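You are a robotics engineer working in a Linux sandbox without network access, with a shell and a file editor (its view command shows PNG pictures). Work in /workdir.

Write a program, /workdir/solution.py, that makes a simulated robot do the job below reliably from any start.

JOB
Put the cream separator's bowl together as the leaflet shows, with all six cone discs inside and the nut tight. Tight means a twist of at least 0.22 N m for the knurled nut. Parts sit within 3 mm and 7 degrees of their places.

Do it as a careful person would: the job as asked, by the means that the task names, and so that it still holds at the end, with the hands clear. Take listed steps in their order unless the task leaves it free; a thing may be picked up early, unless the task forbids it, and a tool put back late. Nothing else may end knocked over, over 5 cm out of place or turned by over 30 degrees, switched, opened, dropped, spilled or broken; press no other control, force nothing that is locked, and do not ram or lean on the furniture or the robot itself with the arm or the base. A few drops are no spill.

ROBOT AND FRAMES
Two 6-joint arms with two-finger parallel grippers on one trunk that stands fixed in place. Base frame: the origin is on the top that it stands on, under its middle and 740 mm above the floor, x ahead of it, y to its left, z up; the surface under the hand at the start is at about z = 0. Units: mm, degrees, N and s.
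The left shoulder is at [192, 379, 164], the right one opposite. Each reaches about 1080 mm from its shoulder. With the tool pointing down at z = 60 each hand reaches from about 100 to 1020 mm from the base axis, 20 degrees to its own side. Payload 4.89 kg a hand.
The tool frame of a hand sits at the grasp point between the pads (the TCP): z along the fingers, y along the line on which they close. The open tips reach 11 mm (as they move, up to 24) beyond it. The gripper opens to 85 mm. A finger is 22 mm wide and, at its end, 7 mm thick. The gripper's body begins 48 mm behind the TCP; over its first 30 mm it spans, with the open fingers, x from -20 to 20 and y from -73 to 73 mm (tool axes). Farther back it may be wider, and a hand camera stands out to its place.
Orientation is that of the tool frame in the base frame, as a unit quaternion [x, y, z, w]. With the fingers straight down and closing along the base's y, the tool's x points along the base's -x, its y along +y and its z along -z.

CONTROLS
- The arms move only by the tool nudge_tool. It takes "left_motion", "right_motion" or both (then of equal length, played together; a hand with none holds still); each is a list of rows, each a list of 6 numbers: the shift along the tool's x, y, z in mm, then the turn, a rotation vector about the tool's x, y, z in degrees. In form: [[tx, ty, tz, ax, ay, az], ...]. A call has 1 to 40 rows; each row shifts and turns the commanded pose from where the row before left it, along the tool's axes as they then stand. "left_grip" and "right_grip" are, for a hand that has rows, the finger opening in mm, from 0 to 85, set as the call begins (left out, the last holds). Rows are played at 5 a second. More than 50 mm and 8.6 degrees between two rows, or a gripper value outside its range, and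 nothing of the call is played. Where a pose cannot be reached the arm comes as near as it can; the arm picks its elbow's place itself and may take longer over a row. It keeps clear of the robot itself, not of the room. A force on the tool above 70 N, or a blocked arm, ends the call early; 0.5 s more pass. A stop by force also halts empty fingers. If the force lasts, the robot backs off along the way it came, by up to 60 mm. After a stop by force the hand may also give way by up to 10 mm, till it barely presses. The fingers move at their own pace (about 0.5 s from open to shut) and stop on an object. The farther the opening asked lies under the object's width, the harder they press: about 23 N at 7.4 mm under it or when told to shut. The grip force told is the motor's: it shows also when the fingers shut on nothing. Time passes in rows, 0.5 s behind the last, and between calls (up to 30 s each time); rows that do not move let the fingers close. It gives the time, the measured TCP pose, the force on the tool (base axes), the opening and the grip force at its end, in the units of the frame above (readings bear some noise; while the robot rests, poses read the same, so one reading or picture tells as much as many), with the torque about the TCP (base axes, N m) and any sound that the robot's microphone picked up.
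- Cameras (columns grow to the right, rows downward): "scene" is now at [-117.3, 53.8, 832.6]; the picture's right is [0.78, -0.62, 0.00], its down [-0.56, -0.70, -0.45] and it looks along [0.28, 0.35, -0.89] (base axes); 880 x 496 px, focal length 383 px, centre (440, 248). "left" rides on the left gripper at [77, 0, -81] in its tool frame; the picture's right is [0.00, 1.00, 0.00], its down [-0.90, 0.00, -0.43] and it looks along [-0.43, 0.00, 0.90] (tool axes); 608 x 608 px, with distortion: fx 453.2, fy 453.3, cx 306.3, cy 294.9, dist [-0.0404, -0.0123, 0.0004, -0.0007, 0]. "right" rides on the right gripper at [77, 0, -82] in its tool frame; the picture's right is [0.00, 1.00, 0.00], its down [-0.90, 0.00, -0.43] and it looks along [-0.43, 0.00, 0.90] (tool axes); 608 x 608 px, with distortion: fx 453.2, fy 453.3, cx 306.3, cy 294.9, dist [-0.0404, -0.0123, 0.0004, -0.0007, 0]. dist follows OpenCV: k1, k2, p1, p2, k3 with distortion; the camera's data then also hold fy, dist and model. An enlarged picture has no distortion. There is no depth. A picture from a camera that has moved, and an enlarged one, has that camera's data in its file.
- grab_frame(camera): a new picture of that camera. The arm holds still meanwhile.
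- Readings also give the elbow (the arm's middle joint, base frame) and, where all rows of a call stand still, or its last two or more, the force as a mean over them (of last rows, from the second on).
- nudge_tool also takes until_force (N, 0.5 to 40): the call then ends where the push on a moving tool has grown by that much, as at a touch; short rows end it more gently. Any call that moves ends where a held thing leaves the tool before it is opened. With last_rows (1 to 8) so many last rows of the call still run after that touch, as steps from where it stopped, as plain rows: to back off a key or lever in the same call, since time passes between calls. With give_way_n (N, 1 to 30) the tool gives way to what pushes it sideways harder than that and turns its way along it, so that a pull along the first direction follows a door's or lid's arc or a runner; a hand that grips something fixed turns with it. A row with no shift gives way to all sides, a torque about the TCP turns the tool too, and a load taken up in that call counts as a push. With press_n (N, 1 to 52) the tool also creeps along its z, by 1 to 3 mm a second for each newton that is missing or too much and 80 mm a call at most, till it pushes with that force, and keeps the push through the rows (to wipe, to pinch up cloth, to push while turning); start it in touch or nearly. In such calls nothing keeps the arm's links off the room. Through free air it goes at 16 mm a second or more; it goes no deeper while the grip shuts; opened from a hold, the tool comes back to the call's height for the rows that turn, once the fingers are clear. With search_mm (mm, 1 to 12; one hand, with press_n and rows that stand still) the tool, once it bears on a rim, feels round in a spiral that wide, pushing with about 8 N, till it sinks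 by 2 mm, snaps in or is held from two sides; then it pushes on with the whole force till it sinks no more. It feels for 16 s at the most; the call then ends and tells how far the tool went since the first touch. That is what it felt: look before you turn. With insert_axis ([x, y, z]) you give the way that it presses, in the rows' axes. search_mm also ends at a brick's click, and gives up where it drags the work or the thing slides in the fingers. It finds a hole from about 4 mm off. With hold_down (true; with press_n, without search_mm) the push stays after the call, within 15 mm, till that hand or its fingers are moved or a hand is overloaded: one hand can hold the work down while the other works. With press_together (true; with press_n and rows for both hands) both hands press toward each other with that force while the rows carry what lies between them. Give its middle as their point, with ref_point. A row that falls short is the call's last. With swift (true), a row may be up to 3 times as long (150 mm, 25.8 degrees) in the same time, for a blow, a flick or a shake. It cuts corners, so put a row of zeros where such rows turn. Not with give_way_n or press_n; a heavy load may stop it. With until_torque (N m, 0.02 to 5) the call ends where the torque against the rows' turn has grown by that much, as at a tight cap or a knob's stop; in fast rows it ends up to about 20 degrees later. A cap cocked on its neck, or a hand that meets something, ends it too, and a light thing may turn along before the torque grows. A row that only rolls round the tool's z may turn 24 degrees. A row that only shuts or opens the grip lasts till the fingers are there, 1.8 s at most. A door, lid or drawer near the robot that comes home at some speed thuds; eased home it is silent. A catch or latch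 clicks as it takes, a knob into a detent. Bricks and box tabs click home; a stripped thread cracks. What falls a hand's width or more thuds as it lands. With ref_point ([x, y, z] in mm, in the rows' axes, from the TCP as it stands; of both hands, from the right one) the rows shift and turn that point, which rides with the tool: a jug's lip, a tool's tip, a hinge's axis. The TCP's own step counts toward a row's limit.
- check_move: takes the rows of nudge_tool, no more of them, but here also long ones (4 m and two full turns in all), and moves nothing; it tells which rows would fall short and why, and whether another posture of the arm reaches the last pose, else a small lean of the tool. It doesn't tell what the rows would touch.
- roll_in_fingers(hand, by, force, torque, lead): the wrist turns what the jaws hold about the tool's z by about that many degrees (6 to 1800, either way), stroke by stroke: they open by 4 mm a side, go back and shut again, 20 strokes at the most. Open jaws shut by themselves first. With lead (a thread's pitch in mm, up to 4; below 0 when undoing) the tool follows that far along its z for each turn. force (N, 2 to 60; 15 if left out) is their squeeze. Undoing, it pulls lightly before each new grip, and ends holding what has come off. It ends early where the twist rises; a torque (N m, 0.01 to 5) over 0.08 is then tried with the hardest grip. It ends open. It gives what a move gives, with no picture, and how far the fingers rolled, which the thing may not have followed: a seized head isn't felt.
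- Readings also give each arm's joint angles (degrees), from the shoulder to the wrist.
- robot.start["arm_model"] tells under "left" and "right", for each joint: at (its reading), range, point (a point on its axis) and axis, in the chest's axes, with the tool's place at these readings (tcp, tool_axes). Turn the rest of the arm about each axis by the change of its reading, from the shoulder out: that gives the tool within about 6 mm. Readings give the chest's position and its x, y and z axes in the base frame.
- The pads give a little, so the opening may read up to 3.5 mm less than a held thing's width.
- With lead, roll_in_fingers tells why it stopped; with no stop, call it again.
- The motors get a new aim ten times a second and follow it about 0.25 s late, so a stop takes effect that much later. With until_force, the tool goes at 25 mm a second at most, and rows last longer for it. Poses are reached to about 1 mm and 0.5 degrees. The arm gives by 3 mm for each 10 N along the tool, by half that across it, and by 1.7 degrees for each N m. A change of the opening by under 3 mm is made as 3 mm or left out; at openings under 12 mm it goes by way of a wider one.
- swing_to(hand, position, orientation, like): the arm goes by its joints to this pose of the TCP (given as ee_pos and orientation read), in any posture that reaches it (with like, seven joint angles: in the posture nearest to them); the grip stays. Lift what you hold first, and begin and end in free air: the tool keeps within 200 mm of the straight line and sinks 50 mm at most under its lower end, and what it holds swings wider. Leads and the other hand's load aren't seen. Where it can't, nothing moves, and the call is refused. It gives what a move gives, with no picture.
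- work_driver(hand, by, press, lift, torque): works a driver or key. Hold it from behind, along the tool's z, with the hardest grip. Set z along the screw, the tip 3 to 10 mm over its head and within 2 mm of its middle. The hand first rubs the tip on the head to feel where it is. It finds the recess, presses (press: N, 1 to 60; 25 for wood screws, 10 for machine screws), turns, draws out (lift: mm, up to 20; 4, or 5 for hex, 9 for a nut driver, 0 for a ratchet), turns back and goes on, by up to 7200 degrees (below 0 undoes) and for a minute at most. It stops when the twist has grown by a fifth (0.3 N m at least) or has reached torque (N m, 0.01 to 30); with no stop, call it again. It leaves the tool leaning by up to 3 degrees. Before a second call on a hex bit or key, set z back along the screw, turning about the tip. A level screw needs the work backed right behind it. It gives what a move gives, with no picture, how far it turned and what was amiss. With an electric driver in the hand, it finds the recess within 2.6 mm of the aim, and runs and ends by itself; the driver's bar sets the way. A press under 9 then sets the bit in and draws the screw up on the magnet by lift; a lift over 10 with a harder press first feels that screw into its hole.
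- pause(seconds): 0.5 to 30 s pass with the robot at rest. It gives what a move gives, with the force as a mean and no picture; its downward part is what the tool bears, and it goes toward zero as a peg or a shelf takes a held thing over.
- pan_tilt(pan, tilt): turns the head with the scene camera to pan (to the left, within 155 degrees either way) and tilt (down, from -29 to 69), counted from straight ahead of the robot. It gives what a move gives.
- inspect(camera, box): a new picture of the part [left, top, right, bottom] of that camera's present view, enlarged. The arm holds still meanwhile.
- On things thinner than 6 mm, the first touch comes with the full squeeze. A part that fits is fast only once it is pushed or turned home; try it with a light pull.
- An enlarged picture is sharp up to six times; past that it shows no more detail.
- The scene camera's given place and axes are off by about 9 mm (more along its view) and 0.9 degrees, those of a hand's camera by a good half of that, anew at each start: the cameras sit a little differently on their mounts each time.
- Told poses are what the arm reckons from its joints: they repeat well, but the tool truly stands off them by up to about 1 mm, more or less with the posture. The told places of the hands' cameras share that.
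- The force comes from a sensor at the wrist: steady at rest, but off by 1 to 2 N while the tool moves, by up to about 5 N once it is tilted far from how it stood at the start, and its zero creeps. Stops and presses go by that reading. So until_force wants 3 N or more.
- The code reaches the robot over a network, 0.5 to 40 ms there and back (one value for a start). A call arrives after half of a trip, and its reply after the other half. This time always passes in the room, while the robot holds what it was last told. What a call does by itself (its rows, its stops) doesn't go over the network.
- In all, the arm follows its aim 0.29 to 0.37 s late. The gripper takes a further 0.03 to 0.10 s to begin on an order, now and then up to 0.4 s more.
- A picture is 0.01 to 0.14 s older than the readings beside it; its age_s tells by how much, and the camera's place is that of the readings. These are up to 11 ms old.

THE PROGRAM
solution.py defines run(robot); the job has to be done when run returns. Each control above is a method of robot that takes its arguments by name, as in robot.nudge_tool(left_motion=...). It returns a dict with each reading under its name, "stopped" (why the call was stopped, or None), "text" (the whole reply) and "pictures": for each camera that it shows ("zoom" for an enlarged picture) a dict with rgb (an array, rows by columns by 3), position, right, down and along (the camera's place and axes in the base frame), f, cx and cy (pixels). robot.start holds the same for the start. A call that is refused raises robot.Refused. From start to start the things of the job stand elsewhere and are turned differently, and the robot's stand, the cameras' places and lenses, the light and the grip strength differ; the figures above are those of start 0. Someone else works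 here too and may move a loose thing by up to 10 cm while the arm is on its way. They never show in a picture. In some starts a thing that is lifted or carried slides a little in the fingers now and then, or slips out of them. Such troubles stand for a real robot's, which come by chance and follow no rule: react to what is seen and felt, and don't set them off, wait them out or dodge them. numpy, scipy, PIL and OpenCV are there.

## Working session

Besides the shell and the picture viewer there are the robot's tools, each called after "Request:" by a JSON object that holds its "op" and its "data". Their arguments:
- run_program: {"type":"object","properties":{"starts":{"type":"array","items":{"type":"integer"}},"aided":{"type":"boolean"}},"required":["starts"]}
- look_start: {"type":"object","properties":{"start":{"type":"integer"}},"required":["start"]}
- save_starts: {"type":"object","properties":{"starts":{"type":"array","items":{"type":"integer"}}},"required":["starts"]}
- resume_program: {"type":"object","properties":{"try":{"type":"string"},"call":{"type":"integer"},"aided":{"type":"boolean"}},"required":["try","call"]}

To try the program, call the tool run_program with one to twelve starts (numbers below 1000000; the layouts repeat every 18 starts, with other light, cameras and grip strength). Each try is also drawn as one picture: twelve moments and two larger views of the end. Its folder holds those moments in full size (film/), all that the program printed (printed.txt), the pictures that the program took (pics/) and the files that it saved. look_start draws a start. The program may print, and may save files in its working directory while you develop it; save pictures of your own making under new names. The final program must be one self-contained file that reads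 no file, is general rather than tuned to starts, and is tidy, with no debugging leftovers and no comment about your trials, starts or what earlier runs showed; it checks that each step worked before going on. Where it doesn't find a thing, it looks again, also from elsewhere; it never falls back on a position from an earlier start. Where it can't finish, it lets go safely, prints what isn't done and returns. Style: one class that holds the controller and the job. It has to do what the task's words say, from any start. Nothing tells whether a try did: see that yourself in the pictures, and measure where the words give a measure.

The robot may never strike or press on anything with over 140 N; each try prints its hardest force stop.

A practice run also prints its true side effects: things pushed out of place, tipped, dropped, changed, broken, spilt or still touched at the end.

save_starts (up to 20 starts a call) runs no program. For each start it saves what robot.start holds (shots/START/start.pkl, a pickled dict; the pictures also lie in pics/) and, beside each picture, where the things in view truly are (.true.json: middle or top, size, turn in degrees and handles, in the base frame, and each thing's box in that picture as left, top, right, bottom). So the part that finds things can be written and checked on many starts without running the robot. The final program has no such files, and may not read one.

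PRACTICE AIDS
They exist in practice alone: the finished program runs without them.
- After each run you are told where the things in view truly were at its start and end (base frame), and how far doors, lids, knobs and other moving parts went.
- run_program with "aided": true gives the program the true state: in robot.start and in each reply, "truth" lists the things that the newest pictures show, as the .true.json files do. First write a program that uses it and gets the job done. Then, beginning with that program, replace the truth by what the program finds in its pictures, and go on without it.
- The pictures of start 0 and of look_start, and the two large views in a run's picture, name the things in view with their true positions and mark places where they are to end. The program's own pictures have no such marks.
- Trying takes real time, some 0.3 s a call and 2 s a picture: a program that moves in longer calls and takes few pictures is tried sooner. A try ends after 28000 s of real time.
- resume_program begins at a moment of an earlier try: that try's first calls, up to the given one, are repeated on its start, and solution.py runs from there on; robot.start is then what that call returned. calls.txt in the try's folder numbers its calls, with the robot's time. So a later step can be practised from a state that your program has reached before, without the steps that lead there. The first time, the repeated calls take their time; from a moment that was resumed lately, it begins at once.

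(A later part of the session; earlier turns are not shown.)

```bash
cd /workdir; sed -n 1,450p src/p4_job.py
```

```text
# ------------------------------------------------------------------------------------------------------- the job

HEAD_POSES = ((-20, 52), (60, 52), (20, 63))
TILE = np.array([266, 150])   # the part of the head's view that is enlarged at a time
SURE = 0.62                   # the score from which a match counts as a part
CARRY = 126.0                 # the height of a held part's foot over the spindle's foot
STAND_OFF = 57.0              # how far past the spindle the hand goes, so that its camera sees both spindle and load
PALM_LIMIT = 58.0             # the lowest TCP at which the palm clears the spindle
BOSS_LIMIT = 51.0             # the lowest TCP at which the fingers that hold the ring clear the base's boss
THREAD_TOP = 102.3            # the height of the nut's foot where it meets the thread
PITCH = 2.0                   # of the spindle's thread
TIGHT = 0.26                  # N m, with room for the sensor's noise over the 0.22 that are asked
MOST_TROUBLES = 12            # how often one step is tried
GIVE = 0.3                    # mm that the arm gives for each newton along the tool


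class BowlAssembler:
    """The controller and the job. A step that goes wrong raises RuntimeError, and is then tried again."""

    def __init__(self, robot):
        self.robot = robot
        self.reading = robot.start
        self.aim = {hand: self.tool(hand) for hand in HANDS}
        self.grip = {hand: 85.0 for hand in HANDS}
        self.stations = {hand: stations_of(hand) for hand in HANDS}
        self.mounts = {}        # the calibrated pose of a hand's camera in its tool frame
        self.hand = 'right'     # the hand at work
        self.load = None        # what that hand holds, with its pose in the tool frame
        self.things = []        # what stands on the bench, the bowl included
        self.fixtures = []      # cylinders round the stands that parts have left
        self.sides, self.leaflet, self.head_views = [], None, []
        self.placed = 0         # how many parts have been put on the base
        self.done = 0           # how many of them have been checked in their seats
        self.lost_at = None     # where a thing was last seen that is now looked for
        self.nut_foot = None    # the nut's height on the thread
        self.bowl_moves = 0
        self.troubles = 0       # how often the present step has gone wrong
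        self.random = np.random.default_rng(0)

    # ----- readings and moves

    def call(self, control, **arguments):
        try:
            reply = getattr(self.robot, control)(**arguments)
        except self.robot.Refused as refusal:
            raise RuntimeError(f'{control} was refused: {refusal}') from refusal
        self.reading = {**self.reading, **reply}
        return reply

    def tool(self, hand):
        pose = frame(self.reading[f'{hand}_ee_pos'])
        pose[:3, :3] = Rotation.from_quat(self.reading[f'{hand}_orientation']).as_matrix()
        return pose

    def joints(self, hand):
        return np.delete(self.reading[f'{hand}_joint angles'], 2)

    def opening(self, hand):
        return self.reading[f'{hand}_gripper_width']

    def nudge(self, hand, poses, twist=8.0, **options):
        """Takes the tool through the poses, and gives the reason if it was stopped on the way."""
        rows = [row for leg in zip([self.aim[hand], *poses], poses) for row in rows_between(*leg, twist)]
        stopped = None
        while rows and not stopped:
            motion = {f'{hand}_motion': rows[:40], f'{hand}_grip': self.grip[hand]}
            stopped, rows = self.call('nudge_tool', **motion, **options)['stopped'], rows[40:]
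        self.aim[hand] = self.tool(hand) if stopped else poses[-1]
        if 'press_n' in options:
            pressed = self.tool(hand)[2, 3] - GIVE * self.reading[f'{hand}_force'][2]
            self.aim[hand] = raised(self.aim[hand], pressed - self.aim[hand][2, 3])
        self.check_hold()
        return stopped

    def check_hold(self):
        """Notices a lost load. One that was lost over the bowl is first looked for on the spindle."""
        if self.load and self.opening(self.hand) < self.load.part.width - 5:
            part, self.lost_at, self.load = self.load.part, self.tool(self.hand) @ self.load.pose, None
            if self.bowl and part is STEPS[self.done][0] and apart(self.lost_at, self.bowl.pose) < 45:
                self.count_placed(self.done + 1)
            raise RuntimeError(f'the {part.name} slipped out of the fingers')

    def move(self, hand, *poses):
        """Goes through free air by the poses and comes to rest at the last. What it misses by corrects the aim."""
        goal = poses[-1]
        for _ in range(3):
            stopped = self.nudge(hand, [*poses, goal])
            if stopped:
                raise RuntimeError(f'the {hand} hand was {stopped}')
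            miss = inverse(goal) @ self.tool(hand)
            if np.linalg.norm(miss[:3, 3]) < 1.5 and np.linalg.norm(turn_of(miss)) < 1.5:
                self.aim[hand] = goal @ frame(0.3 * miss[:3, 3], 0.3 * turn_of(miss))
                return
            self.aim[hand], poses = self.tool(hand), ()
            if np.linalg.norm(miss[:3, 3]) > 15:
                break
        raise RuntimeError(f'the {hand} hand fell short')

    def lower(self, hand, pose):
        """Goes gently to a pose or till the tool meets something, and gives how far above the pose it ended."""
        self.nudge(hand, [pose], until_force=5)
        return self.tool(hand)[2, 3] - pose[2, 3]

    def set_fingers(self, hand, opening):
        self.grip[hand] = float(opening)
        self.nudge(hand, [self.aim[hand]] * 2)

    # ----- the room as the arms meet it

    def on_hand(self, hand):
        carrying = self.load and hand == self.hand
        return hand_spheres(self.opening(hand), spheres_round(self.load.part, self.load.pose) if carrying else ())

    def spheres(self, *hands):
        """Centres and radii of the spheres round these arms as they stand."""
        arms = [arm_spheres(hand, self.joints(hand), self.on_hand(hand)) for hand in hands]
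        return np.vstack([centres[0] for centres, _ in arms]), np.concatenate([radii for _, radii in arms])

    def cylinders(self):
        standing = [cylinder for thing in self.things for shape in (cylinders_round, stand_under)
                    for cylinder in shape(thing.part, thing.pose)]
        return np.array(standing + self.fixtures).reshape(-1, 4)

    def gaps(self, hand, joints, on_hand, target=None):
        """For each posture and sphere of an arm, the room that is left; the other arm is taken to make way.
        On their way the fingers keep above all parts. At a target the margin round the parts is small, and the
        fingers may touch what stands there."""
        centres, radii = arm_spheres(hand, joints, on_hand)
        cylinders = self.cylinders()
        parts = np.minimum(gap_to_cylinders(centres, cylinders), centres[..., 2]) - 20
        if target is None:
            parts[:, FINGERS_FROM:] = np.minimum(parts[:, FINGERS_FROM:], centres[:, FINGERS_FROM:, 2] - 108)
        else:
            fingers = centres[:, FINGERS_FROM:]
            others = cylinders[(np.linalg.norm(cylinders[:, :2] - target[:2, 3], axis=1) > 12)
                               & (cylinders[:, 3] > target[2, 3] + 1)]
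            parts[:, FOREARM_FROM:] += 16
            parts[:, FINGERS_FROM:] = gap_to_cylinders(fingers, others) - 2
        column = gap_to_cylinders(centres, COLUMN[hand]) - 25
        column[:, :WRIST_FROM - 4] = 1e3
        body = np.minimum(gap_to_spheres(centres, MAST[:, :3], MAST[:, 3]),
                          gap_to_cylinders(centres, MAST_FOOT + COLUMN[OTHER[hand]])) - 6
        walls = [gap_to_wall(centres, side) for side in self.sides if side.wall]
        leaflet = gap_to_leaflet(centres, self.leaflet) - 32
        return np.min([parts, column, body, leaflet, gap_to_itself(centres, radii), *walls], axis=0) - radii

    def rate(self, hand, options, on_hand, target=None):
        """How good each list of tool poses is for a hand: roomy and near, or -inf where one isn't clear.
        After repeated trouble the ratings are shuffled a little, so that other ways get their turn."""
        joints = np.array([[joints_for(hand, tool) for tool in tools] for tools in options])
        valid = within_limits(joints).all(axis=1)
        room = np.full(len(options), -1.0)
        if valid.any():
            room[valid] = self.gaps(hand, joints[valid].reshape(-1, 6), on_hand, target).reshape(valid.sum(), -1).min(1)
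        way = np.linalg.norm((joints[:, 0] - self.joints(hand)) * JOINT_LEVER, axis=1)
        shuffle = np.random.default_rng(self.troubles).uniform(-20, 20, len(options)) * (self.troubles > 1)
        return np.where(room > 0, np.minimum(room, 25) - way / 60 + shuffle, -np.inf)

    def on_bench(self, points, margin):
        return np.all([points @ side.normal < side.offset - margin for side in self.sides], axis=0)

    def clear_stations(self, hand):
        stations = self.stations[hand]
        places = linkage(hand, stations).tool[:, :3, 3]
        stations = stations[self.on_bench(places, 195 - places[:, 2] / 2) | (places[:, 2] > 450)]
        return stations[self.gaps(hand, stations, self.on_hand(hand)).min(axis=1) > 0]

    # ----- planning

    def plan(self, hand, goal, shun_other):
        """Postures that lead an arm to the goal, or None. Where an end is cramped, it only may not get more so."""
        on_hand, other = self.on_hand(hand), self.spheres(OTHER[hand])

        def room(joints):
            gaps = self.gaps(hand, joints, on_hand)
            centres, radii = arm_spheres(hand, joints, on_hand)
            return np.minimum(gaps, gap_to_spheres(centres, *other) - radii - 15) if shun_other else gaps

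        def clear(first, second):
            return (room(postures_between(nodes[first], nodes[second])) >= least).all()

        nodes = np.array([self.joints(hand), goal])
        least = room(nodes).min(axis=0).clip(None, 0) - 2
        if clear(0, 1):
            return nodes
        stations = self.clear_stations(hand)
        stations[:, 5] = np.interp(self.random.uniform(-0.5, 1.5, len(stations)), (0, 1), nodes[:, 5])
        stations[::4, 5] = self.random.uniform(-160, 160, len(stations[::4]))
        lifted = [joints_for(hand, raised(tool, rise)) for tool in linkage(hand, nodes).tool for rise in (40, 90, 160)]
        stations = np.vstack([stations, lifted])
        stations = stations[within_limits(stations)]
        nodes = np.vstack([nodes, stations[(room(stations) >= least).all(axis=1)]])
        costs = cdist(nodes * JOINT_LEVER, nodes * JOINT_LEVER) ** 1.5
        checked = set()
        for _ in range(1200):
            before = dijkstra(costs, indices=1, return_predecessors=True)[1]
            path = [0]
            while path[-1] not in (1, -9999):
                path.append(before[path[-1]])
            if path[-1] != 1:
                return None
            for leg in sorted(set(zip(path, path[1:])) - checked):
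                checked.add(leg)
                if not clear(*leg):
                    costs[leg] = costs[leg[::-1]] = 0
            if all(costs[leg] for leg in zip(path, path[1:])):
                corners = [0]
                while corners[-1] != 1:
                    corners.append(next(node for node in path[::-1] if clear(corners[-1], node)))
                return nodes[corners]
        return None

    def follow(self, hand, corners, ending=()):
        """Takes an arm along planned postures; the poses of an ending stand in for the last of them."""
        poses = []
        for start, end in zip(corners, corners[1:]):
            if linkage(hand, postures_between(start, end)).reach.min() > 90:
                tools = linkage(hand, postures_between(start, end, 40.0)).tool
                poses += [*tools[1:], tools[-1]]
                continue
            if poses:
                self.move(hand, *poses)
            self.swing(hand, postures_between(start, end, 110.0)[1:])
            poses = [self.aim[hand]]
        self.move(hand, *poses[:-2], *(ending or poses[-1:]))

    def swing(self, hand, postures):
        """Goes joint by joint, which rows cannot do where the wrist passes over the arm's own column."""
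        arm = linkage(hand, postures)
        for joints, tool in zip(postures[abs(arm.reach) > 40], arm.tool[abs(arm.reach) > 40]):
            reply = self.call('swing_to', hand=hand, position=tool[:3, 3].tolist(), like=np.insert(joints, 2, 0).tolist(),
                              orientation=Rotation.from_matrix(tool[:3, :3]).as_quat().tolist())
            self.aim[hand] = self.tool(hand)
            self.check_hold()
            if reply['stopped']:
                raise RuntimeError(f'the {hand} arm was stopped: {reply["stopped"]}')

    def room_from(self, hand, joints, spheres):
        """For each posture of an arm, the gap to these spheres."""
        centres, radii = arm_spheres(hand, joints, self.on_hand(hand))
        return (gap_to_spheres(centres, *spheres) - radii).min(axis=1)

    def park(self, hand, spheres):
        """Takes an arm to wait clear of these spheres, off the work and on its own side; tells whether it got there.
        It stays where it is while the tall spindle, which its shoulder may sweep over, has not been found."""
        if self.bowl is None and not self.load:
            return False
        stations = self.clear_stations(hand)
        places, rooms = linkage(hand, stations).tool[:, :3, 3], self.room_from(hand, stations, spheres)
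        off_the_work = cdist(places, [thing.pose[:3, 3] for thing in self.things]).min(axis=1).clip(None, 550)
        way = np.linalg.norm((stations - self.joints(hand)) * JOINT_LEVER, axis=1)
        from_home = np.maximum(SIDE[hand] * places[:, 1], -200) + places[:, 0].clip(0) / 2
        order = np.argsort(way / 20 + from_home - rooms.clip(None, 160) - off_the_work / 3)
        for index in order[rooms[order] > 25][:16:4]:
            path = self.plan(hand, stations[index], shun_other=True)
            if path is not None:
                self.follow(hand, path)
                return True
        return False

    def make_way(self, hand, postures):
        """Sees to it that the other arm is clear of these postures of the hand's arm, and tells whether it is."""
        centres, radii = arm_spheres(hand, postures, self.on_hand(hand))
        other, swept = OTHER[hand], (centres.reshape(-1, 3), np.tile(radii, len(postures)))
        return self.room_from(other, self.joints(other), swept)[0] > 25 or self.park(other, swept)

    def travel(self, hand, tool, onward=(), then=()):
        """Takes a hand to a pose round all that is in the way, and then straight through some more. The other arm
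        also leaves room for the onward poses; if it is shut in, this one first steps back."""
        goals = np.array([joints_for(hand, pose) for pose in (tool, *onward)])
        if not np.isfinite(goals).all():
            raise RuntimeError(f'the {hand} hand cannot reach there')
        for stepped_back in (False, True):
            path = self.plan(hand, goals[0], shun_other=False)
            if path is not None:
                swept = [postures_between(start, end, 50.0) for start, end in zip(path, path[1:])]
                if not self.make_way(hand, np.vstack([*swept, goals])):
                    path = self.plan(hand, goals[0], shun_other=True) if self.make_way(hand, goals) else None
            if path is not None:
                break
            if stepped_back or not self.park(hand, self.spheres(OTHER[hand])):
                raise RuntimeError(f'no clear way for the {hand} hand')
        self.follow(hand, path, [tool, tool, *then] if then else [tool])

    # ----- looking

    def look(self, hand):
        """A view from a hand's camera. It also corrects the places of the things that are known only roughly."""
        picture = self.call('inspect', camera=hand, box=[0, 0, 608, 608])['pictures']['zoom']
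        tool = self.tool(hand)
        view = make_view(picture, tool @ self.mounts.get(hand, CAMERA_MOUNT), tool, self.opening(hand))
        rough = [thing for thing in self.things if thing.score < 1 and in_picture(view, thing.pose[:3, 3], 20)]
        for found in detect(view, {thing.part.name: thing.part for thing in rough}.values())[::-1]:
            for thing in rough:
                if found.part is thing.part and found.score > SURE and apart(found.pose, thing.pose) < 45:
                    thing.pose, thing.score = found.pose, 1.0 if hand in self.mounts else found.score
        return view

    def look_at(self, hand, pose, turns=range(0, 360, 30)):
        """A hand's view from right above a place, with the tool turned by whichever of the turns suits best."""
        place, yaw = pose[:3, 3], yaw_of(self.aim[hand]) + 180
        options = [[pointing_down(place, yaw + turn, tilt) @ frame(-max(190 - place[2], 135) * UP)]
                   for tilt in (0, -20) for turn in turns]
        ratings = self.rate(hand, options, self.on_hand(hand)) - np.repeat((0, 15), len(turns))
        if not np.isfinite(ratings.max()):
            raise RuntimeError(f'the {hand} hand has no room to look')
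        self.travel(hand, *options[ratings.argmax()])
        return self.look(hand)

    def turn_head(self, pan, tilt):
        if not np.allclose(self.reading['head pan, tilt'], (pan, tilt), atol=1):
            self.call('pan_tilt', pan=pan, tilt=tilt)

    def survey(self):
        """Finds the bench's sides and the leaflet."""
        for pan, tilt in HEAD_POSES:
            self.turn_head(pan, tilt)
            self.head_views.append(make_view(self.call('grab_frame', camera='scene')['pictures']['scene']))
        centres, radii = self.spheres(*HANDS)
        robot = np.vstack([centres, MAST[:-1, :3]]), np.r_[radii, MAST[:-1, 3]]
        self.sides = find_sides(self.head_views, *robot)
        self.leaflet = find_leaflet(self.head_views, *robot)[0]

    def all_of(self, part):
        return [thing for thing in self.things if thing.part is part]

    def forget(self, thing):
        self.things = [other for other in self.things if other is not thing]
        self.fixtures += stand_under(thing.part, thing.pose)

    @property
    def bowl(self):
        return next(iter(self.all_of(BOWLS[self.placed])), None)

    def count_placed(self, count):
        self.bowl.part, self.placed = BOWLS[count], count

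    def expected(self, part):
        """How many of a part should stand on the bench."""
        parts = [BOWLS[self.placed]] + [part for part, _ in STEPS[self.placed:]]
        return sum(other is part for other in parts) - bool(self.load and self.load.part is part)

    def missing(self):
        return [part for part in (BOWLS[self.placed], *PARTS[1:]) if len(self.all_of(part)) < self.expected(part)]

    def hidden(self, eye, points, hands):
        """Which points the leaflet, the robot's body or these arms hide from an eye."""
        rays = points[:, None] + (eye - points)[:, None] * np.linspace(0, 0.6, 30)[:, None]
        hidden = (gap_to_leaflet(rays, self.leaflet) < 0).any(axis=1)
        if hands:
            centres, radii = self.spheres(*hands)
            columns = [(x, y, top - 50, radius) for hand in HANDS for x, y, radius, top in COLUMN[hand]]
            body = np.vstack([MAST[:-4], columns, np.c_[centres, radii]])
            hidden |= behind_spheres(eye, points, body[:, :3], body[:, 3])
        return hidden

    def take_note(self, view):
        """Adds the parts that a picture shows to those known, keeping the best matches of each kind."""
        shapes = [part for part in (BOWLS[self.placed], *PARTS[1:]) if self.expected(part)]
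        seen = [thing for thing in detect(view, shapes)
                if thing.score > SURE and gap_to_leaflet(thing.pose[:3, 3], self.leaflet) > 12
                and not self.hidden(view.pose[:3, 3], thing.pose[None, :3, 3], ())[0]]
        candidates, self.things = sorted(self.things + seen, key=lambda thing: -thing.score), []
        for thing in candidates:
            free = all(apart(thing.pose, other.pose) > 0.75 * (thing.part.radius + other.part.radius)
                       for other in self.things)
            if free and len(self.all_of(thing.part)) < self.expected(thing.part):
                self.things.append(thing)

    def search(self):
        """Looks with the head, and then with the hands, until every part is accounted for."""
        cells = grid(np.arange(-150, 760, 25), np.arange(-520, 720, 25), [25])
        cells = cells[self.on_bench(cells, -150) & (gap_to_leaflet(cells, self.leaflet) > 0)]
        cells = cells[gap_to_cylinders(cells, MAST_FOOT + COLUMN['left'] + COLUMN['right']) > 0]
        unseen = {'head': np.ones(len(cells)), 'hand': np.ones(len(cells))}
        looks = {'head': 0, 'hand': 0}
        while self.missing():
            if looks['hand'] > 8:
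                raise RuntimeError(f'the {self.missing()[0].name} is nowhere to be seen')
            places = [thing.pose[:3, 3] for thing in self.things] or [(250, 0, 0)]
            middle = np.mean(places, axis=0) if self.lost_at is None else self.lost_at[:3, 3] * [1, 1, 0]
            likely = np.exp(-np.linalg.norm(cells - middle, axis=1) / (220 if self.lost_at is None else 60))
            likely *= gap_to_cylinders(cells - 25 * UP, [c for t in self.things for c in cylinders_round(t.part, t.pose)]) > 8
            gain, head, box, shown = self.best_tile(cells, likely * unseen['head'])
            if gain > 0.12 * likely @ unseen['hand'] and looks['head'] < 9 + 3 * looks['hand']:
                self.turn_head(*head)
                view, eye = make_view(self.call('inspect', camera='scene', box=box)['pictures']['zoom']), 'head'
            else:
                (view, shown), eye = self.look_from_elsewhere(cells, likely * unseen['hand']), 'hand'
            looks[eye] += 1
            unseen['head'][shown] *= 0.01
            unseen['hand'][shown] *= 0.03
            self.take_note(view)
        self.lost_at = None

    def best_tile(self, cells, weights):
        """The part of the head's view that shows the most weight: gain, head pose, box and the cells shown."""
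        tiles = []
        for head, view in zip(HEAD_POSES, self.head_views):
            clear = ~self.hidden(view.pose[:3, 3], cells, HANDS)
            corners = grid(*(np.linspace(0, room, 1 + int(room / 20)).round() for room in view.size - TILE))
            within = project(view, cells) - corners[:, None]
            shown = np.all((within > 26) & (within < TILE - 26), axis=2) & clear
            best = (shown @ weights).argmax()
            box = np.r_[corners[best], corners[best] + TILE].astype(int).tolist()
            tiles.append((shown[best] @ weights, head, box, shown[best]))
        return max(tiles, key=lambda tile: tile[0])

    def look_from_elsewhere(self, cells, weights):
        """Takes a hand's camera to where it sees the most weight, and gives its view and the cells shown.
        While the tall spindle's place is unknown, the arm whose shoulder may sweep over it stays still."""
        hands = sorted(HANDS, key=lambda hand: weights @ (np.linalg.norm(cells - SHOULDER[hand], axis=1) < 300))
        options = []
        for hand in hands if self.bowl else hands[:1]:
            stations = self.clear_stations(hand)
            stations[:, 5] = self.random.uniform(-160, 160, len(stations))
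            stations = stations[self.gaps(hand, stations, self.on_hand(hand)).min(axis=1) > 0]
            if not self.bowl:
                stations = stations[self.room_from(hand, stations, self.spheres(OTHER[hand])) > 40]
            for joints, tool in zip(stations, linkage(hand, stations).tool):
                camera = tool @ CAMERA_MOUNT
                x, y, depth = apply(inverse(camera), cells).T
                shown = (abs(x) < 0.5 * depth) & (y > -0.5 * depth) & (y < 0.25 * depth) & (depth < 520)
                shown[shown] = ~self.hidden(camera[:3, 3], cells[shown], [OTHER[hand]])
                way = np.linalg.norm((joints - self.joints(hand)) * JOINT_LEVER)
                options.append((shown @ weights / (1500 + way), hand, tool, shown))
        _, hand, tool, shown = max(options, key=lambda option: option[0])
        self.travel(hand, tool)
        return self.look(hand), shown

    def locate(self, hand, view, thing):
        """Corrects a thing's pose from a hand's view of it, and forgets it if it isn't there. It is taken to stand
        level unless a calibrated camera clearly shows otherwise."""
        part, others = thing.part, [other for other in self.things if other is not thing]
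        guesses = [found.pose for found in detect(view, [part])[:12] if apart(found.pose, thing.pose) < 130
                   and all(apart(found.pose, other.pose) > 40 for other in others)]
        fits = [fit(view, part, guess, (3, 3, 6, 10, 10), pivot=part.height / 2 * UP) for guess in guesses[:2] + [thing.pose]]
        free = max(fits, key=lambda result: result[1] + likeness(view, part, result[0]))[0]
        sink = min(free[2, 3] - np.array(part.rests), key=abs)
        ray = free[:3, 3] - view.pose[:3, 3]
        level = fit(view, part, upright(free[:3, 3] - sink * ray / ray[2], yaw_of(free)), (1, 1, 0, 0, 0))[0]
        free_score, level_score = likeness(view, part, free), likeness(view, part, level)
        if max(free_score, level_score) < SURE:
            self.forget(thing)
            self.lost_at = thing.pose
            raise RuntimeError(f'the {part.name} is no longer where it was seen')
        askew = (lean_of(free) > 4 or abs(sink) > 3) and free_score > level_score + 0.1
        thing.pose, thing.score = free if askew and hand in self.mounts else level, 2.0

    def best_tour(self, hand, things):
```

```bash
cd /workdir; sed -n 451,885p src/p4_job.py
```

```text
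        """The one of these things that a hand can best look at from three sides, and its poses for that."""
        stances = ((-90, 170, 57), (-90, 260, 0), (0, 260, 57), (0, 170, 0), (90, 170, 57), (90, 260, 0))
        targets = [(thing, yaw) for thing in things for yaw in range(0, 360, 30)]
        options = [[pointing_down(thing.pose[:3, 3] + ahead * heading(yaw + turn) + height * UP, yaw + turn)
                    for turn, height, ahead in stances] for thing, yaw in targets]
        ratings = self.rate(hand, options, self.on_hand(hand))
        if not np.isfinite(ratings.max()):
            raise RuntimeError(f'the {hand} hand has no room to calibrate its camera')
        return targets[ratings.argmax()][0], options[ratings.argmax()]

    def calibrate(self, hand):
        """Finds how a hand's camera really sits, from six views of one part."""
        standing = [thing for thing in self.things if thing.pose[2, 3] < 1 and thing.part is not NUT]
        thing = self.best_tour(hand, standing)[0]
        self.locate(hand, self.look_at(hand, thing.pose), thing)
        tools = self.best_tour(hand, [thing])[1]
        views, poses = [], []
        for index, tool in enumerate(tools):
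            self.travel(hand, tool, tools[index + 1:])
            views.append(self.look(hand))
            self.locate(hand, views[-1], thing)
            poses.append(thing.pose)
        mount = CAMERA_MOUNT
        for spread in ((8, 8, 18, 0, 0), (2, 2, 5, 0, 0)):
            sightings = []
            for index, view in enumerate(views):
                place = apply(view.tool @ mount @ inverse(view.pose), poses[index][:3, 3])
                view.pose = view.tool @ mount
                poses[index] = fit(view, thing.part, upright(place, yaw_of(poses[index])), spread)[0]
                sightings.append(apply(inverse(view.pose), poses[index][:3, 3]))
            mount, place, error = solve_mount([view.tool for view in views], np.array(sightings))
        thing.pose = upright((*place[:2], 0), yaw_of(thing.pose))
        if error > 0.7:
            raise RuntimeError(f'the views of the {thing.part.name} do not agree')
        self.mounts[hand] = mount

    # ----- taking and setting down

    def best_grip(self, hand, thing):
        """A hand's best grip on a thing: its rating, and the tool's poses to look, over it, on it and lifted."""
        part, level = thing.part, upright(thing.pose[:3, 3], yaw_of(thing.pose))
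        grips = [(yaw, tilt) for tilt in part.tilts for yaw in range(0, 360, 10)]
        grasps = np.array([thing.pose @ grip_on(part, yaw, tilt) for yaw, tilt in grips])
        if abs(level[2, 3] - part.rests[0]) > 3:
            grasps[:, 2, 3] += [max(level[2, 3] - 0.5 - lowest_tip(grasp, part.width), 0) for grasp in grasps]
        options = [[grasp @ frame(-max(100, (grasp[2, 3] - 150) / grasp[2, 2]) * UP),
                    raised(grasp, part.height - part.hold[2] + 35), grasp, raised(grasp, CARRY - level[2, 3])]
                   for grasp in grasps]
        ratings = self.rate(hand, options, hand_spheres(part.width + 14), level)
        ratings -= [(tilt < 0) * (100 - tilt) + (part is CARRIER) * abs(wrap(yaw - 30, 60)) for yaw, tilt in grips]
        ratings += 3 * (part is RING) * (grasps[:, 2, 3] - grasps[:, 2, 3].max())
        return ratings.max(), options[ratings.argmax()]

    def way_to_take(self, hand, thing):
        rating, way = self.best_grip(hand, thing)
        if not np.isfinite(rating):
            raise RuntimeError(f'the {hand} hand cannot get at the {thing.part.name}')
        return way

    def way_onto(self, part, grip, site, foot):
        """The tool's poses that put a part, held by a grip, onto the spindle: to look, above it, and lowered as far
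        as the palm clears the spindle and the fingers clear what lies under the part."""
        above = raised(site, CARRY) @ grip
        limits = [BOSS_LIMIT - above[2, 3]] if part is RING else [
            PALM_LIMIT + abs(tilt_of(above)) / 3 - above[2, 3], foot + 3 - lowest_tip(above, part.width)]
        lowered = raised(above, max(foot - CARRY, *limits))
        return [frame((STAND_OFF + tilt_of(above)) * unit(-above[:3, 0] * [1, 1, 0])) @ above, above, lowered]

    def access(self, hand, site, part):
        """The share of all sides from which a hand could put such a part on a bowl at this site."""
        options = [self.way_onto(part, grip_on(part, 0, part.tilts[0]), site @ upright((0, 0, 0), yaw), 0)
                   for yaw in range(0, 360, 20)]
        return np.isfinite(self.rate(hand, options, hand_spheres(part.width + 14), site)).mean()

    def serving_hands(self, part):
        return [hand for hand in HANDS if self.access(hand, self.bowl.pose, part) > (0.1 if part is RING else 0.3)]

    def hand_for(self, things, hands):
        """Of these hands and things, the pair that suits best, or None."""
        pairs = [(self.best_grip(hand, thing)[0] + 25 * (hand == self.hand) + 25 * (hand in self.mounts), hand, thing)
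                 for hand in hands for thing in things]
        pairs = [pair for pair in pairs if np.isfinite(pair[0])]
        return max(pairs, key=lambda pair: pair[0])[1:] if pairs else None

    def take(self, hand, thing):
        """Picks a thing up."""
        part, self.hand = thing.part, hand
        self.grip[hand] = part.width + 14.0
        if hand not in self.mounts:
            self.calibrate(hand)
        look, over, grasp, lifted = self.way_to_take(hand, thing)
        for _ in range(3):
            self.travel(hand, look, [over, grasp, lifted])
            self.locate(hand, self.look(hand), thing)
            look, over, grasp, lifted = self.way_to_take(hand, thing)
            if apart(self.tool(hand), look) < 40:
                break
        self.travel(hand, look, [over, grasp, lifted], then=[over])
        short = self.lower(hand, grasp)
        if short > 4.5:
            raise RuntimeError(f'the fingers met something {short:.0f} mm above their hold on the {part.name}')
        self.set_fingers(hand, 0)
        if abs(self.opening(hand) - part.width) > 4:
            raise RuntimeError(f'the fingers shut on {self.opening(hand):.0f} mm, not on the {part.name}')
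        self.load = Record(part=part, pose=inverse(self.tool(hand)) @ thing.pose)
        self.forget(thing)
        self.move(hand, *[raised(self.aim[hand], rise) for rise in (5, 12, 22, 40)], lifted)

    def let_go(self, hand):
        """Opens the fingers just clear of the load and draws the hand up."""
        part, self.load = self.load.part, None
        self.set_fingers(hand, part.width + (6 if part is RING else 12))
        self.draw_up(hand)

    def draw_up(self, hand):
        rise = 190 - self.aim[hand][2, 3]
        if self.load and hand == self.hand:
            rise = max(rise, CARRY - (self.aim[hand] @ self.load.pose)[2, 3])
        self.move(hand, raised(self.aim[hand], max(rise, 0)))

    def free_sites(self, part, near):
        """Places on the bare bench with room for a part and the fingers, the nearest first."""
        places = grid(np.arange(60, 460, 20), np.arange(-260, 460, 20), [0])
        room = np.minimum(gap_to_cylinders(places, self.cylinders()), gap_to_leaflet(places, self.leaflet) - 30)
        if self.lost_at is not None:
            room[np.linalg.norm(places - self.lost_at[:3, 3] * [1, 1, 0], axis=1) < 150] = 0
        places = places[self.on_bench(places, 110) & (room > part.radius + 20)]
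        return [upright(place) for place in places[np.argsort(np.linalg.norm(places - near[:3, 3], axis=1))]]

    def put_down(self, hand, sites):
        """Stands the load on the first of the sites that the hand can get to."""
        part = self.load.part

        def way_down(site):
            lowered = [site @ upright((0, 0, 0), yaw) @ inverse(self.load.pose) for yaw in range(0, 360, 20)]
            options = [[raised(tool, CARRY), raised(tool, 50), tool] for tool in lowered]
            ratings = self.rate(hand, options, self.on_hand(hand), site)
            return options[ratings.argmax()] if np.isfinite(ratings.max()) else None

        for site in sites:
            way = way_down(site)
            if way:
                self.travel(hand, way[0], way[1:])
                with suppress(RuntimeError):
                    self.measure_load(self.look(hand))
                way = way_down(site)
            if way:
                self.travel(hand, way[0], way[1:])
                if self.lower(hand, raised(way[-1], -4)) > 12:
                    raise RuntimeError(f'the {part.name} met something on its way down')
                pose = self.tool(hand) @ self.load.pose
                self.things.append(Record(part=part, pose=upright((*pose[:2, 3], 0), yaw_of(pose)), score=2.0))
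                self.let_go(hand)
                return
        raise RuntimeError(f'there is no room to put the {part.name} down')

    def set_aside(self):
        """Puts the load down where it can be worked with: the bowl where both hands get to its spindle, and a part
        where a hand that gets to the spindle can take it well."""
        part, here = self.load.part, self.tool(self.hand)
        sites = self.free_sites(part, here)
        if part is BOWLS[self.placed]:
            def merit(site):
                for_ring = min(0.2, max(self.access(hand, site, RING) for hand in HANDS)) if part is BOWLS[0] else 0
                return min(0.7, *(self.access(hand, site, DISC) for hand in HANDS)) + 5 * for_ring - apart(site, here) / 800
            sites = sorted(sites[:160], key=merit, reverse=True)
        elif self.bowl:
            hands = self.serving_hands(part)
            sites = chain((site for site in sites
                           if any(self.best_grip(hand, Record(part=part, pose=site))[0] > 10 for hand in hands)), sites)
        self.put_down(self.hand, sites)

    def bring_bowl_within_reach(self, part):
        """Moves the bowl if no hand gets this part to its spindle or, once the ring is on, not the hand that some
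        disc needs."""
        hands = self.serving_hands(DISC)
        stranded = [disc for disc in self.all_of(DISC) if not self.hand_for([disc], hands) and self.hand_for([disc], HANDS)]
        if self.serving_hands(part) and (part is RING or not stranded):
            return
        choice = self.hand_for([self.bowl], HANDS)
        if choice and self.bowl_moves < 4:
            self.take(*choice)
            self.bowl_moves += 1
            self.set_aside()

    # ----- the spindle

    def way_to_seat(self, hand, foot):
        """The best way to put the load on the spindle, or None. A disc's hexagon goes on the carrier's, and the nut
        has to be held straight, from where there is room to turn it."""
        part, grip, bowl = self.load.part, inverse(self.load.pose), self.bowl.pose
        yaws = range(0, 360, 60 if part is DISC else 15)
        foot = (THREAD_TOP if part is NUT else foot) - 2
        options = [self.way_onto(part, grip, bowl @ upright((0, 0, 0), yaw), foot) for yaw in yaws]
        ratings = self.rate(hand, options, hand_spheres(part.width + 12), bowl)
        if not np.isfinite(ratings.max()) or part is NUT and lean_of(grip) < 173:
            return None
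        if part is NUT:
            first = self.stroke(hand)[0]
            ratings -= np.nan_to_num([abs(spin_of(hand, way[-1]) - first) / 4 for way in options])
        return options[ratings.argmax()]

    def measure_load(self, view):
        part, tool = self.load.part, view.tool
        for spread in ((3, 3, 3, 7, 7), (9, 9, 9, 22, 22)):
            pose, support = fit(view, part, tool @ self.load.pose, spread, pivot=inverse(self.load.pose)[:3, 3])
            if support > 0.55:
                self.load.pose = inverse(tool) @ pose
                return
        raise RuntimeError(f'the {part.name} cannot be made out in the fingers')

    def measure_bowl(self, view):
        """Corrects the bowl's place, to the edges that guide a load on; forgets the bowl if it isn't there."""
        bowl = self.bowl
        others = [(self.load.part, view.tool @ self.load.pose)] if self.load else []
        shapes = BOWLS[self.done:self.placed + 1]
        poses = [fit(view, shape, bowl.pose, (25, 25, 0, 0, 0), others)[0] for shape in shapes]
        scores = [likeness(view, shape, pose, others) for shape, pose in zip(shapes, poses)]
        pose, support = poses[np.argmax(scores)], 1.0
        if self.load:
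            pose, support = fit(view, guide_of(bowl.part, self.load.part), pose, (1, 1, 0, 0, 0), others)
        if support < 0.4 or max(scores) < 0.5:
            self.forget(bowl)
            self.lost_at = bowl.pose
            raise RuntimeError('the bowl is no longer where it was seen')
        bowl.pose, bowl.score = pose, 2.0

    def thread_on(self, hand, foot):
        """Lowers the load over the spindle, down to its seat or as far as the fingers can go with it."""
        part, way = self.load.part, self.way_to_seat(hand, foot)
        for _ in range(3):
            self.travel(hand, way[0], way[1:])
            view = self.look(hand)
            self.measure_load(view)
            self.measure_bowl(view)
            way = self.way_to_seat(hand, foot)
            if way is None:
                raise RuntimeError(f'the {part.name} cannot be got onto the spindle as it is held')
            if apart(view.tool, way[0]) < 12:
                break
        self.travel(hand, way[1], way[2:])
        short = self.lower(hand, way[2])
        if short > 4.5:
            raise RuntimeError(f'the {part.name} stuck {short:.0f} mm above its place')

    def find_last_part(self, hand, part, foot):
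        """The pose of the part last put on, and whether it lies at this height. Looks from more sides if it doesn't
        seem to; a part that isn't on the spindle at all counts as lost."""
        for turns in (range(0, 360, 30), range(60, 301, 30), range(60, 301, 30)):
            view = self.look_at(hand, raised(self.bowl.pose, foot), turns)
            self.measure_bowl(view)
            seat, others = raised(self.bowl.pose, foot), [(BOWLS[self.done], self.bowl.pose)]
            poses = [fit(view, part, raised(seat, rise), spread, others, pivot=part.height / 2 * UP)[0]
                     for rise, spread in ((0, (0, 0, 9, 0, 0)), (0, (2, 2, 6, 6, 6)), (14, (5, 5, 16, 14, 14)))]
            scores = np.array([likeness(view, part, pose, others) for pose in poses]) - (0, 0.04, 0.08)
            pose = poses[np.argmax(scores)]
            offset = pose[:3, 3] - seat[:3, 3]
            if max(scores) > 0.55 and np.abs(offset).max() < 2.5 and lean_of(pose) < 5:
                return pose, True
        if max(scores) > 0.55 and (offset[2] > 0 or part is NUT):
            return pose, False
        self.count_placed(self.done)
        self.lost_at, self.nut_foot = self.bowl.pose, None
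        raise RuntimeError(f'the {part.name} is not on the spindle')

    # ----- the nut

    def over_nut(self, hand, spin, height):
        """The tool's pose straight over the spindle, with the wrist at this spin and the fingertips at this height."""
        tool = pointing_down(self.bowl.pose[:3, 3] + (height + tip_reach(NUT.width)) * UP, 0)
        return tool @ frame(turn=(spin - spin_of(hand, tool)) * UP)

    def stroke(self, hand):
        """The wrist's spins from which and to which it has the most room to turn on the nut."""
        spins = np.arange(-150, 151, 10)
        options = [[self.over_nut(hand, spin, 94)] for spin in spins]
        clear = np.isfinite(self.rate(hand, options, hand_spheres(46), self.bowl.pose))
        ends = np.flatnonzero(np.diff(np.r_[0, clear, 0])).reshape(-1, 2)
        if not len(ends) or np.ptp(ends, axis=1).max() < 7:
            raise RuntimeError(f'the {hand} hand has no room to turn the nut')
        first, beyond = ends[np.ptp(ends, axis=1).argmax()]
        return spins[first], spins[beyond - 1]

    def roll(self, hand, spin, lead=0.0, **options):
        """Rolls the tool about its own axis to this spin; gives the angle that it went and why it stopped."""
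        start = spin_of(hand, self.aim[hand])
        angles = np.linspace(0, spin - start, 2 + int(abs(spin - start) / (15 if lead else 22)))
        poses = [self.aim[hand] @ frame(lead * angle / 360 * UP, angle * UP) for angle in angles[1:]]
        stopped = self.nudge(hand, poses, 23.0, **options)
        return spin_of(hand, self.tool(hand)) - start, stopped

    def twist(self, hand):
        return self.reading[f'{hand}_wrist_torque'][2]

    def regrip_nut(self, hand, spin, height):
        """Takes the nut anew, with the wrist at this spin and the fingertips at this height.
        Gives what the sensor read of twist while the fingers were open."""
        self.set_fingers(hand, NUT.width + 12)
        self.nudge(hand, [self.over_nut(hand, spin_of(hand, self.aim[hand]), height)])
        self.roll(hand, spin)
        self.move(hand, self.over_nut(hand, spin, height))
        zero = self.twist(hand)
        self.set_fingers(hand, 0)
        if abs(self.opening(hand) - NUT.width) > 4:
            raise RuntimeError('the fingers missed the nut')
        return zero

    def start_nut(self, hand):
        """Turns the nut, which rests on the spindle, into the thread and tries it with a light pull."""
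        swing = self.stroke(hand)[1] - spin_of(hand, self.aim[hand])
        axis = upright(self.bowl.pose[:3, 3])
        poses = [axis @ upright((0, 0, 0), -angle) @ inverse(axis) @ self.aim[hand]
                 for angle in np.linspace(0, swing, 2 + int(abs(swing) / 7.9))]
        if not self.make_way(hand, np.array([joints_for(hand, pose) for pose in poses[::3]])):
            raise RuntimeError('the other arm is in the way')
        self.nudge(hand, poses, press_n=5)
        turned = self.tool(hand)
        self.nudge(hand, [raised(turned, rise) for rise in (0.5, 1.0, 1.5, 2.0, 2.0, 2.0)])
        if self.reading[f'{hand}_force'][2] > -3.5 and self.tool(hand)[2, 3] > turned[2, 3] + 1.2:
            raise RuntimeError('the nut did not take the thread')
        self.nut_foot = THREAD_TOP - PITCH * swing / 360

    def run_nut_down(self, hand, seat):
        first, last = self.stroke(hand)
        for _ in range(int(3200 / (last - first))):
            self.regrip_nut(hand, first, self.nut_foot + 4)
            angle, stopped = self.roll(hand, last, PITCH, until_torque=0.12)
            self.nut_foot = max(seat, self.nut_foot - PITCH * angle / 360)
            if stopped and self.nut_foot < seat + 2:
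                self.nut_foot = seat
                return
        raise RuntimeError('the nut did not run down to the hood')

    def find_flats(self, hand, first):
        """The wrist's spin, soon after the first, at which the pads lie flat on the nut. Its width, felt at three
        spins, rises and falls like an octagon's."""
        spins, trials, widths = first + np.array([0, 15, 30]), first + np.arange(45), []
        for spin in spins:
            self.regrip_nut(hand, spin, self.nut_foot + 4)
            widths.append(self.opening(hand))
        expected = NUT.width * np.cos(np.radians(22.5 - abs(wrap(spins - trials[:, None], 45))))
        return trials[np.std(expected - widths, axis=1).argmin()]

    def tighten_nut(self, hand):
        """Twists the nut by its flats. The bowl would turn along too soon, so the hand also presses it to the bench,
        with a share of the grip's force. A twist counts if the fingers, which creep down the nut, are still clear
        of the hood; two of them have to be tight."""
        first, tight = self.stroke(hand)[0], 0
        for share in (0.55, 0.62, 0.68, 0.5, 0.6, 0.7):
            zero = self.regrip_nut(hand, self.find_flats(hand, first), self.nut_foot + 7)
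            press = min(share * self.reading[f'{hand}_grip_force'], 18)
            turns = [self.aim[hand] @ frame(turn=angle * UP) for angle in (0, 0, 0, 0, 4, 8, 10)]
            if self.nudge(hand, turns, press_n=press):
                raise RuntimeError('the fingers slid off the nut')
            clear = self.tool(hand)[2, 3] - tip_reach(NUT.width) > self.nut_foot + 0.8
            tight += clear and self.twist(hand) - zero > TIGHT
            if tight == 2:
                self.set_fingers(hand, NUT.width + 12)
                self.draw_up(hand)
                return
        raise RuntimeError('the nut did not come tight')

    # ----- the job

    def fetch(self, part, foot):
        """Sees to it that the working hand holds such a part, and so that it can put it on the spindle."""
        for _ in range(3):
            if self.load and self.load.part is BOWLS[self.placed]:
                self.set_aside()
            self.search()
            if not self.load:
                self.bring_bowl_within_reach(part)
                things = self.all_of(part)
                choice = self.hand_for(things, self.serving_hands(part)) or self.hand_for(things, HANDS)
                if choice is None:
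                    for thing in things:
                        self.forget(thing)
                    raise RuntimeError(f'neither hand can get at the {part.name}')
                self.take(*choice)
            if self.way_to_seat(self.hand, foot):
                return
            self.set_aside()
        raise RuntimeError(f'neither hand can get the {part.name} onto the spindle')

    def do_step(self, part, foot):
        if self.placed == self.done:
            self.fetch(part, foot)
            self.thread_on(self.hand, foot)
            if part is NUT:
                self.start_nut(self.hand)
            self.count_placed(self.done + 1)
            self.let_go(self.hand)
        self.search()
        if self.nut_foot is not None:
            pose, as_reckoned = self.find_last_part(self.hand, NUT, self.nut_foot)
            self.nut_foot = self.nut_foot if as_reckoned else pose[2, 3]
            self.run_nut_down(self.hand, foot)
            self.tighten_nut(self.hand)
        pose, seated = self.find_last_part(self.hand, part, foot)
        if not seated:
            if self.nut_foot is None:
                self.count_placed(self.done)
                self.things.append(Record(part=part, pose=pose, score=2.0))
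            raise RuntimeError(f'the {part.name} does not lie in its seat')
        self.done += 1

    def back_off(self, put_down):
        """After trouble, draws the working hand up with its load or with loose fingers, and may put the load down."""
        try:
            if not self.load and self.grip[self.hand] == 0:
                self.set_fingers(self.hand, min(self.opening(self.hand) + 12, 85))
            self.draw_up(self.hand)
            if self.load and put_down:
                self.set_aside()
        except RuntimeError as trouble:
            print(f'While backing off: {trouble}.')

    def run(self):
        self.survey()
        while self.done < len(STEPS) and self.troubles < MOST_TROUBLES:
            try:
                self.do_step(*STEPS[self.done])
                self.troubles = 0
            except RuntimeError as trouble:
                print(f'Step {self.done + 1}: {trouble}.')
                self.troubles += 1
                self.back_off(put_down=self.troubles % 4 == 0)
        if self.done == len(STEPS):
            print('The bowl is together and the nut is tight.')
        else:
            print('Not done:', ', '.join(part.name for part, _ in STEPS[self.done:]))


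def run(robot):
    BowlAssembler(robot).run()
```

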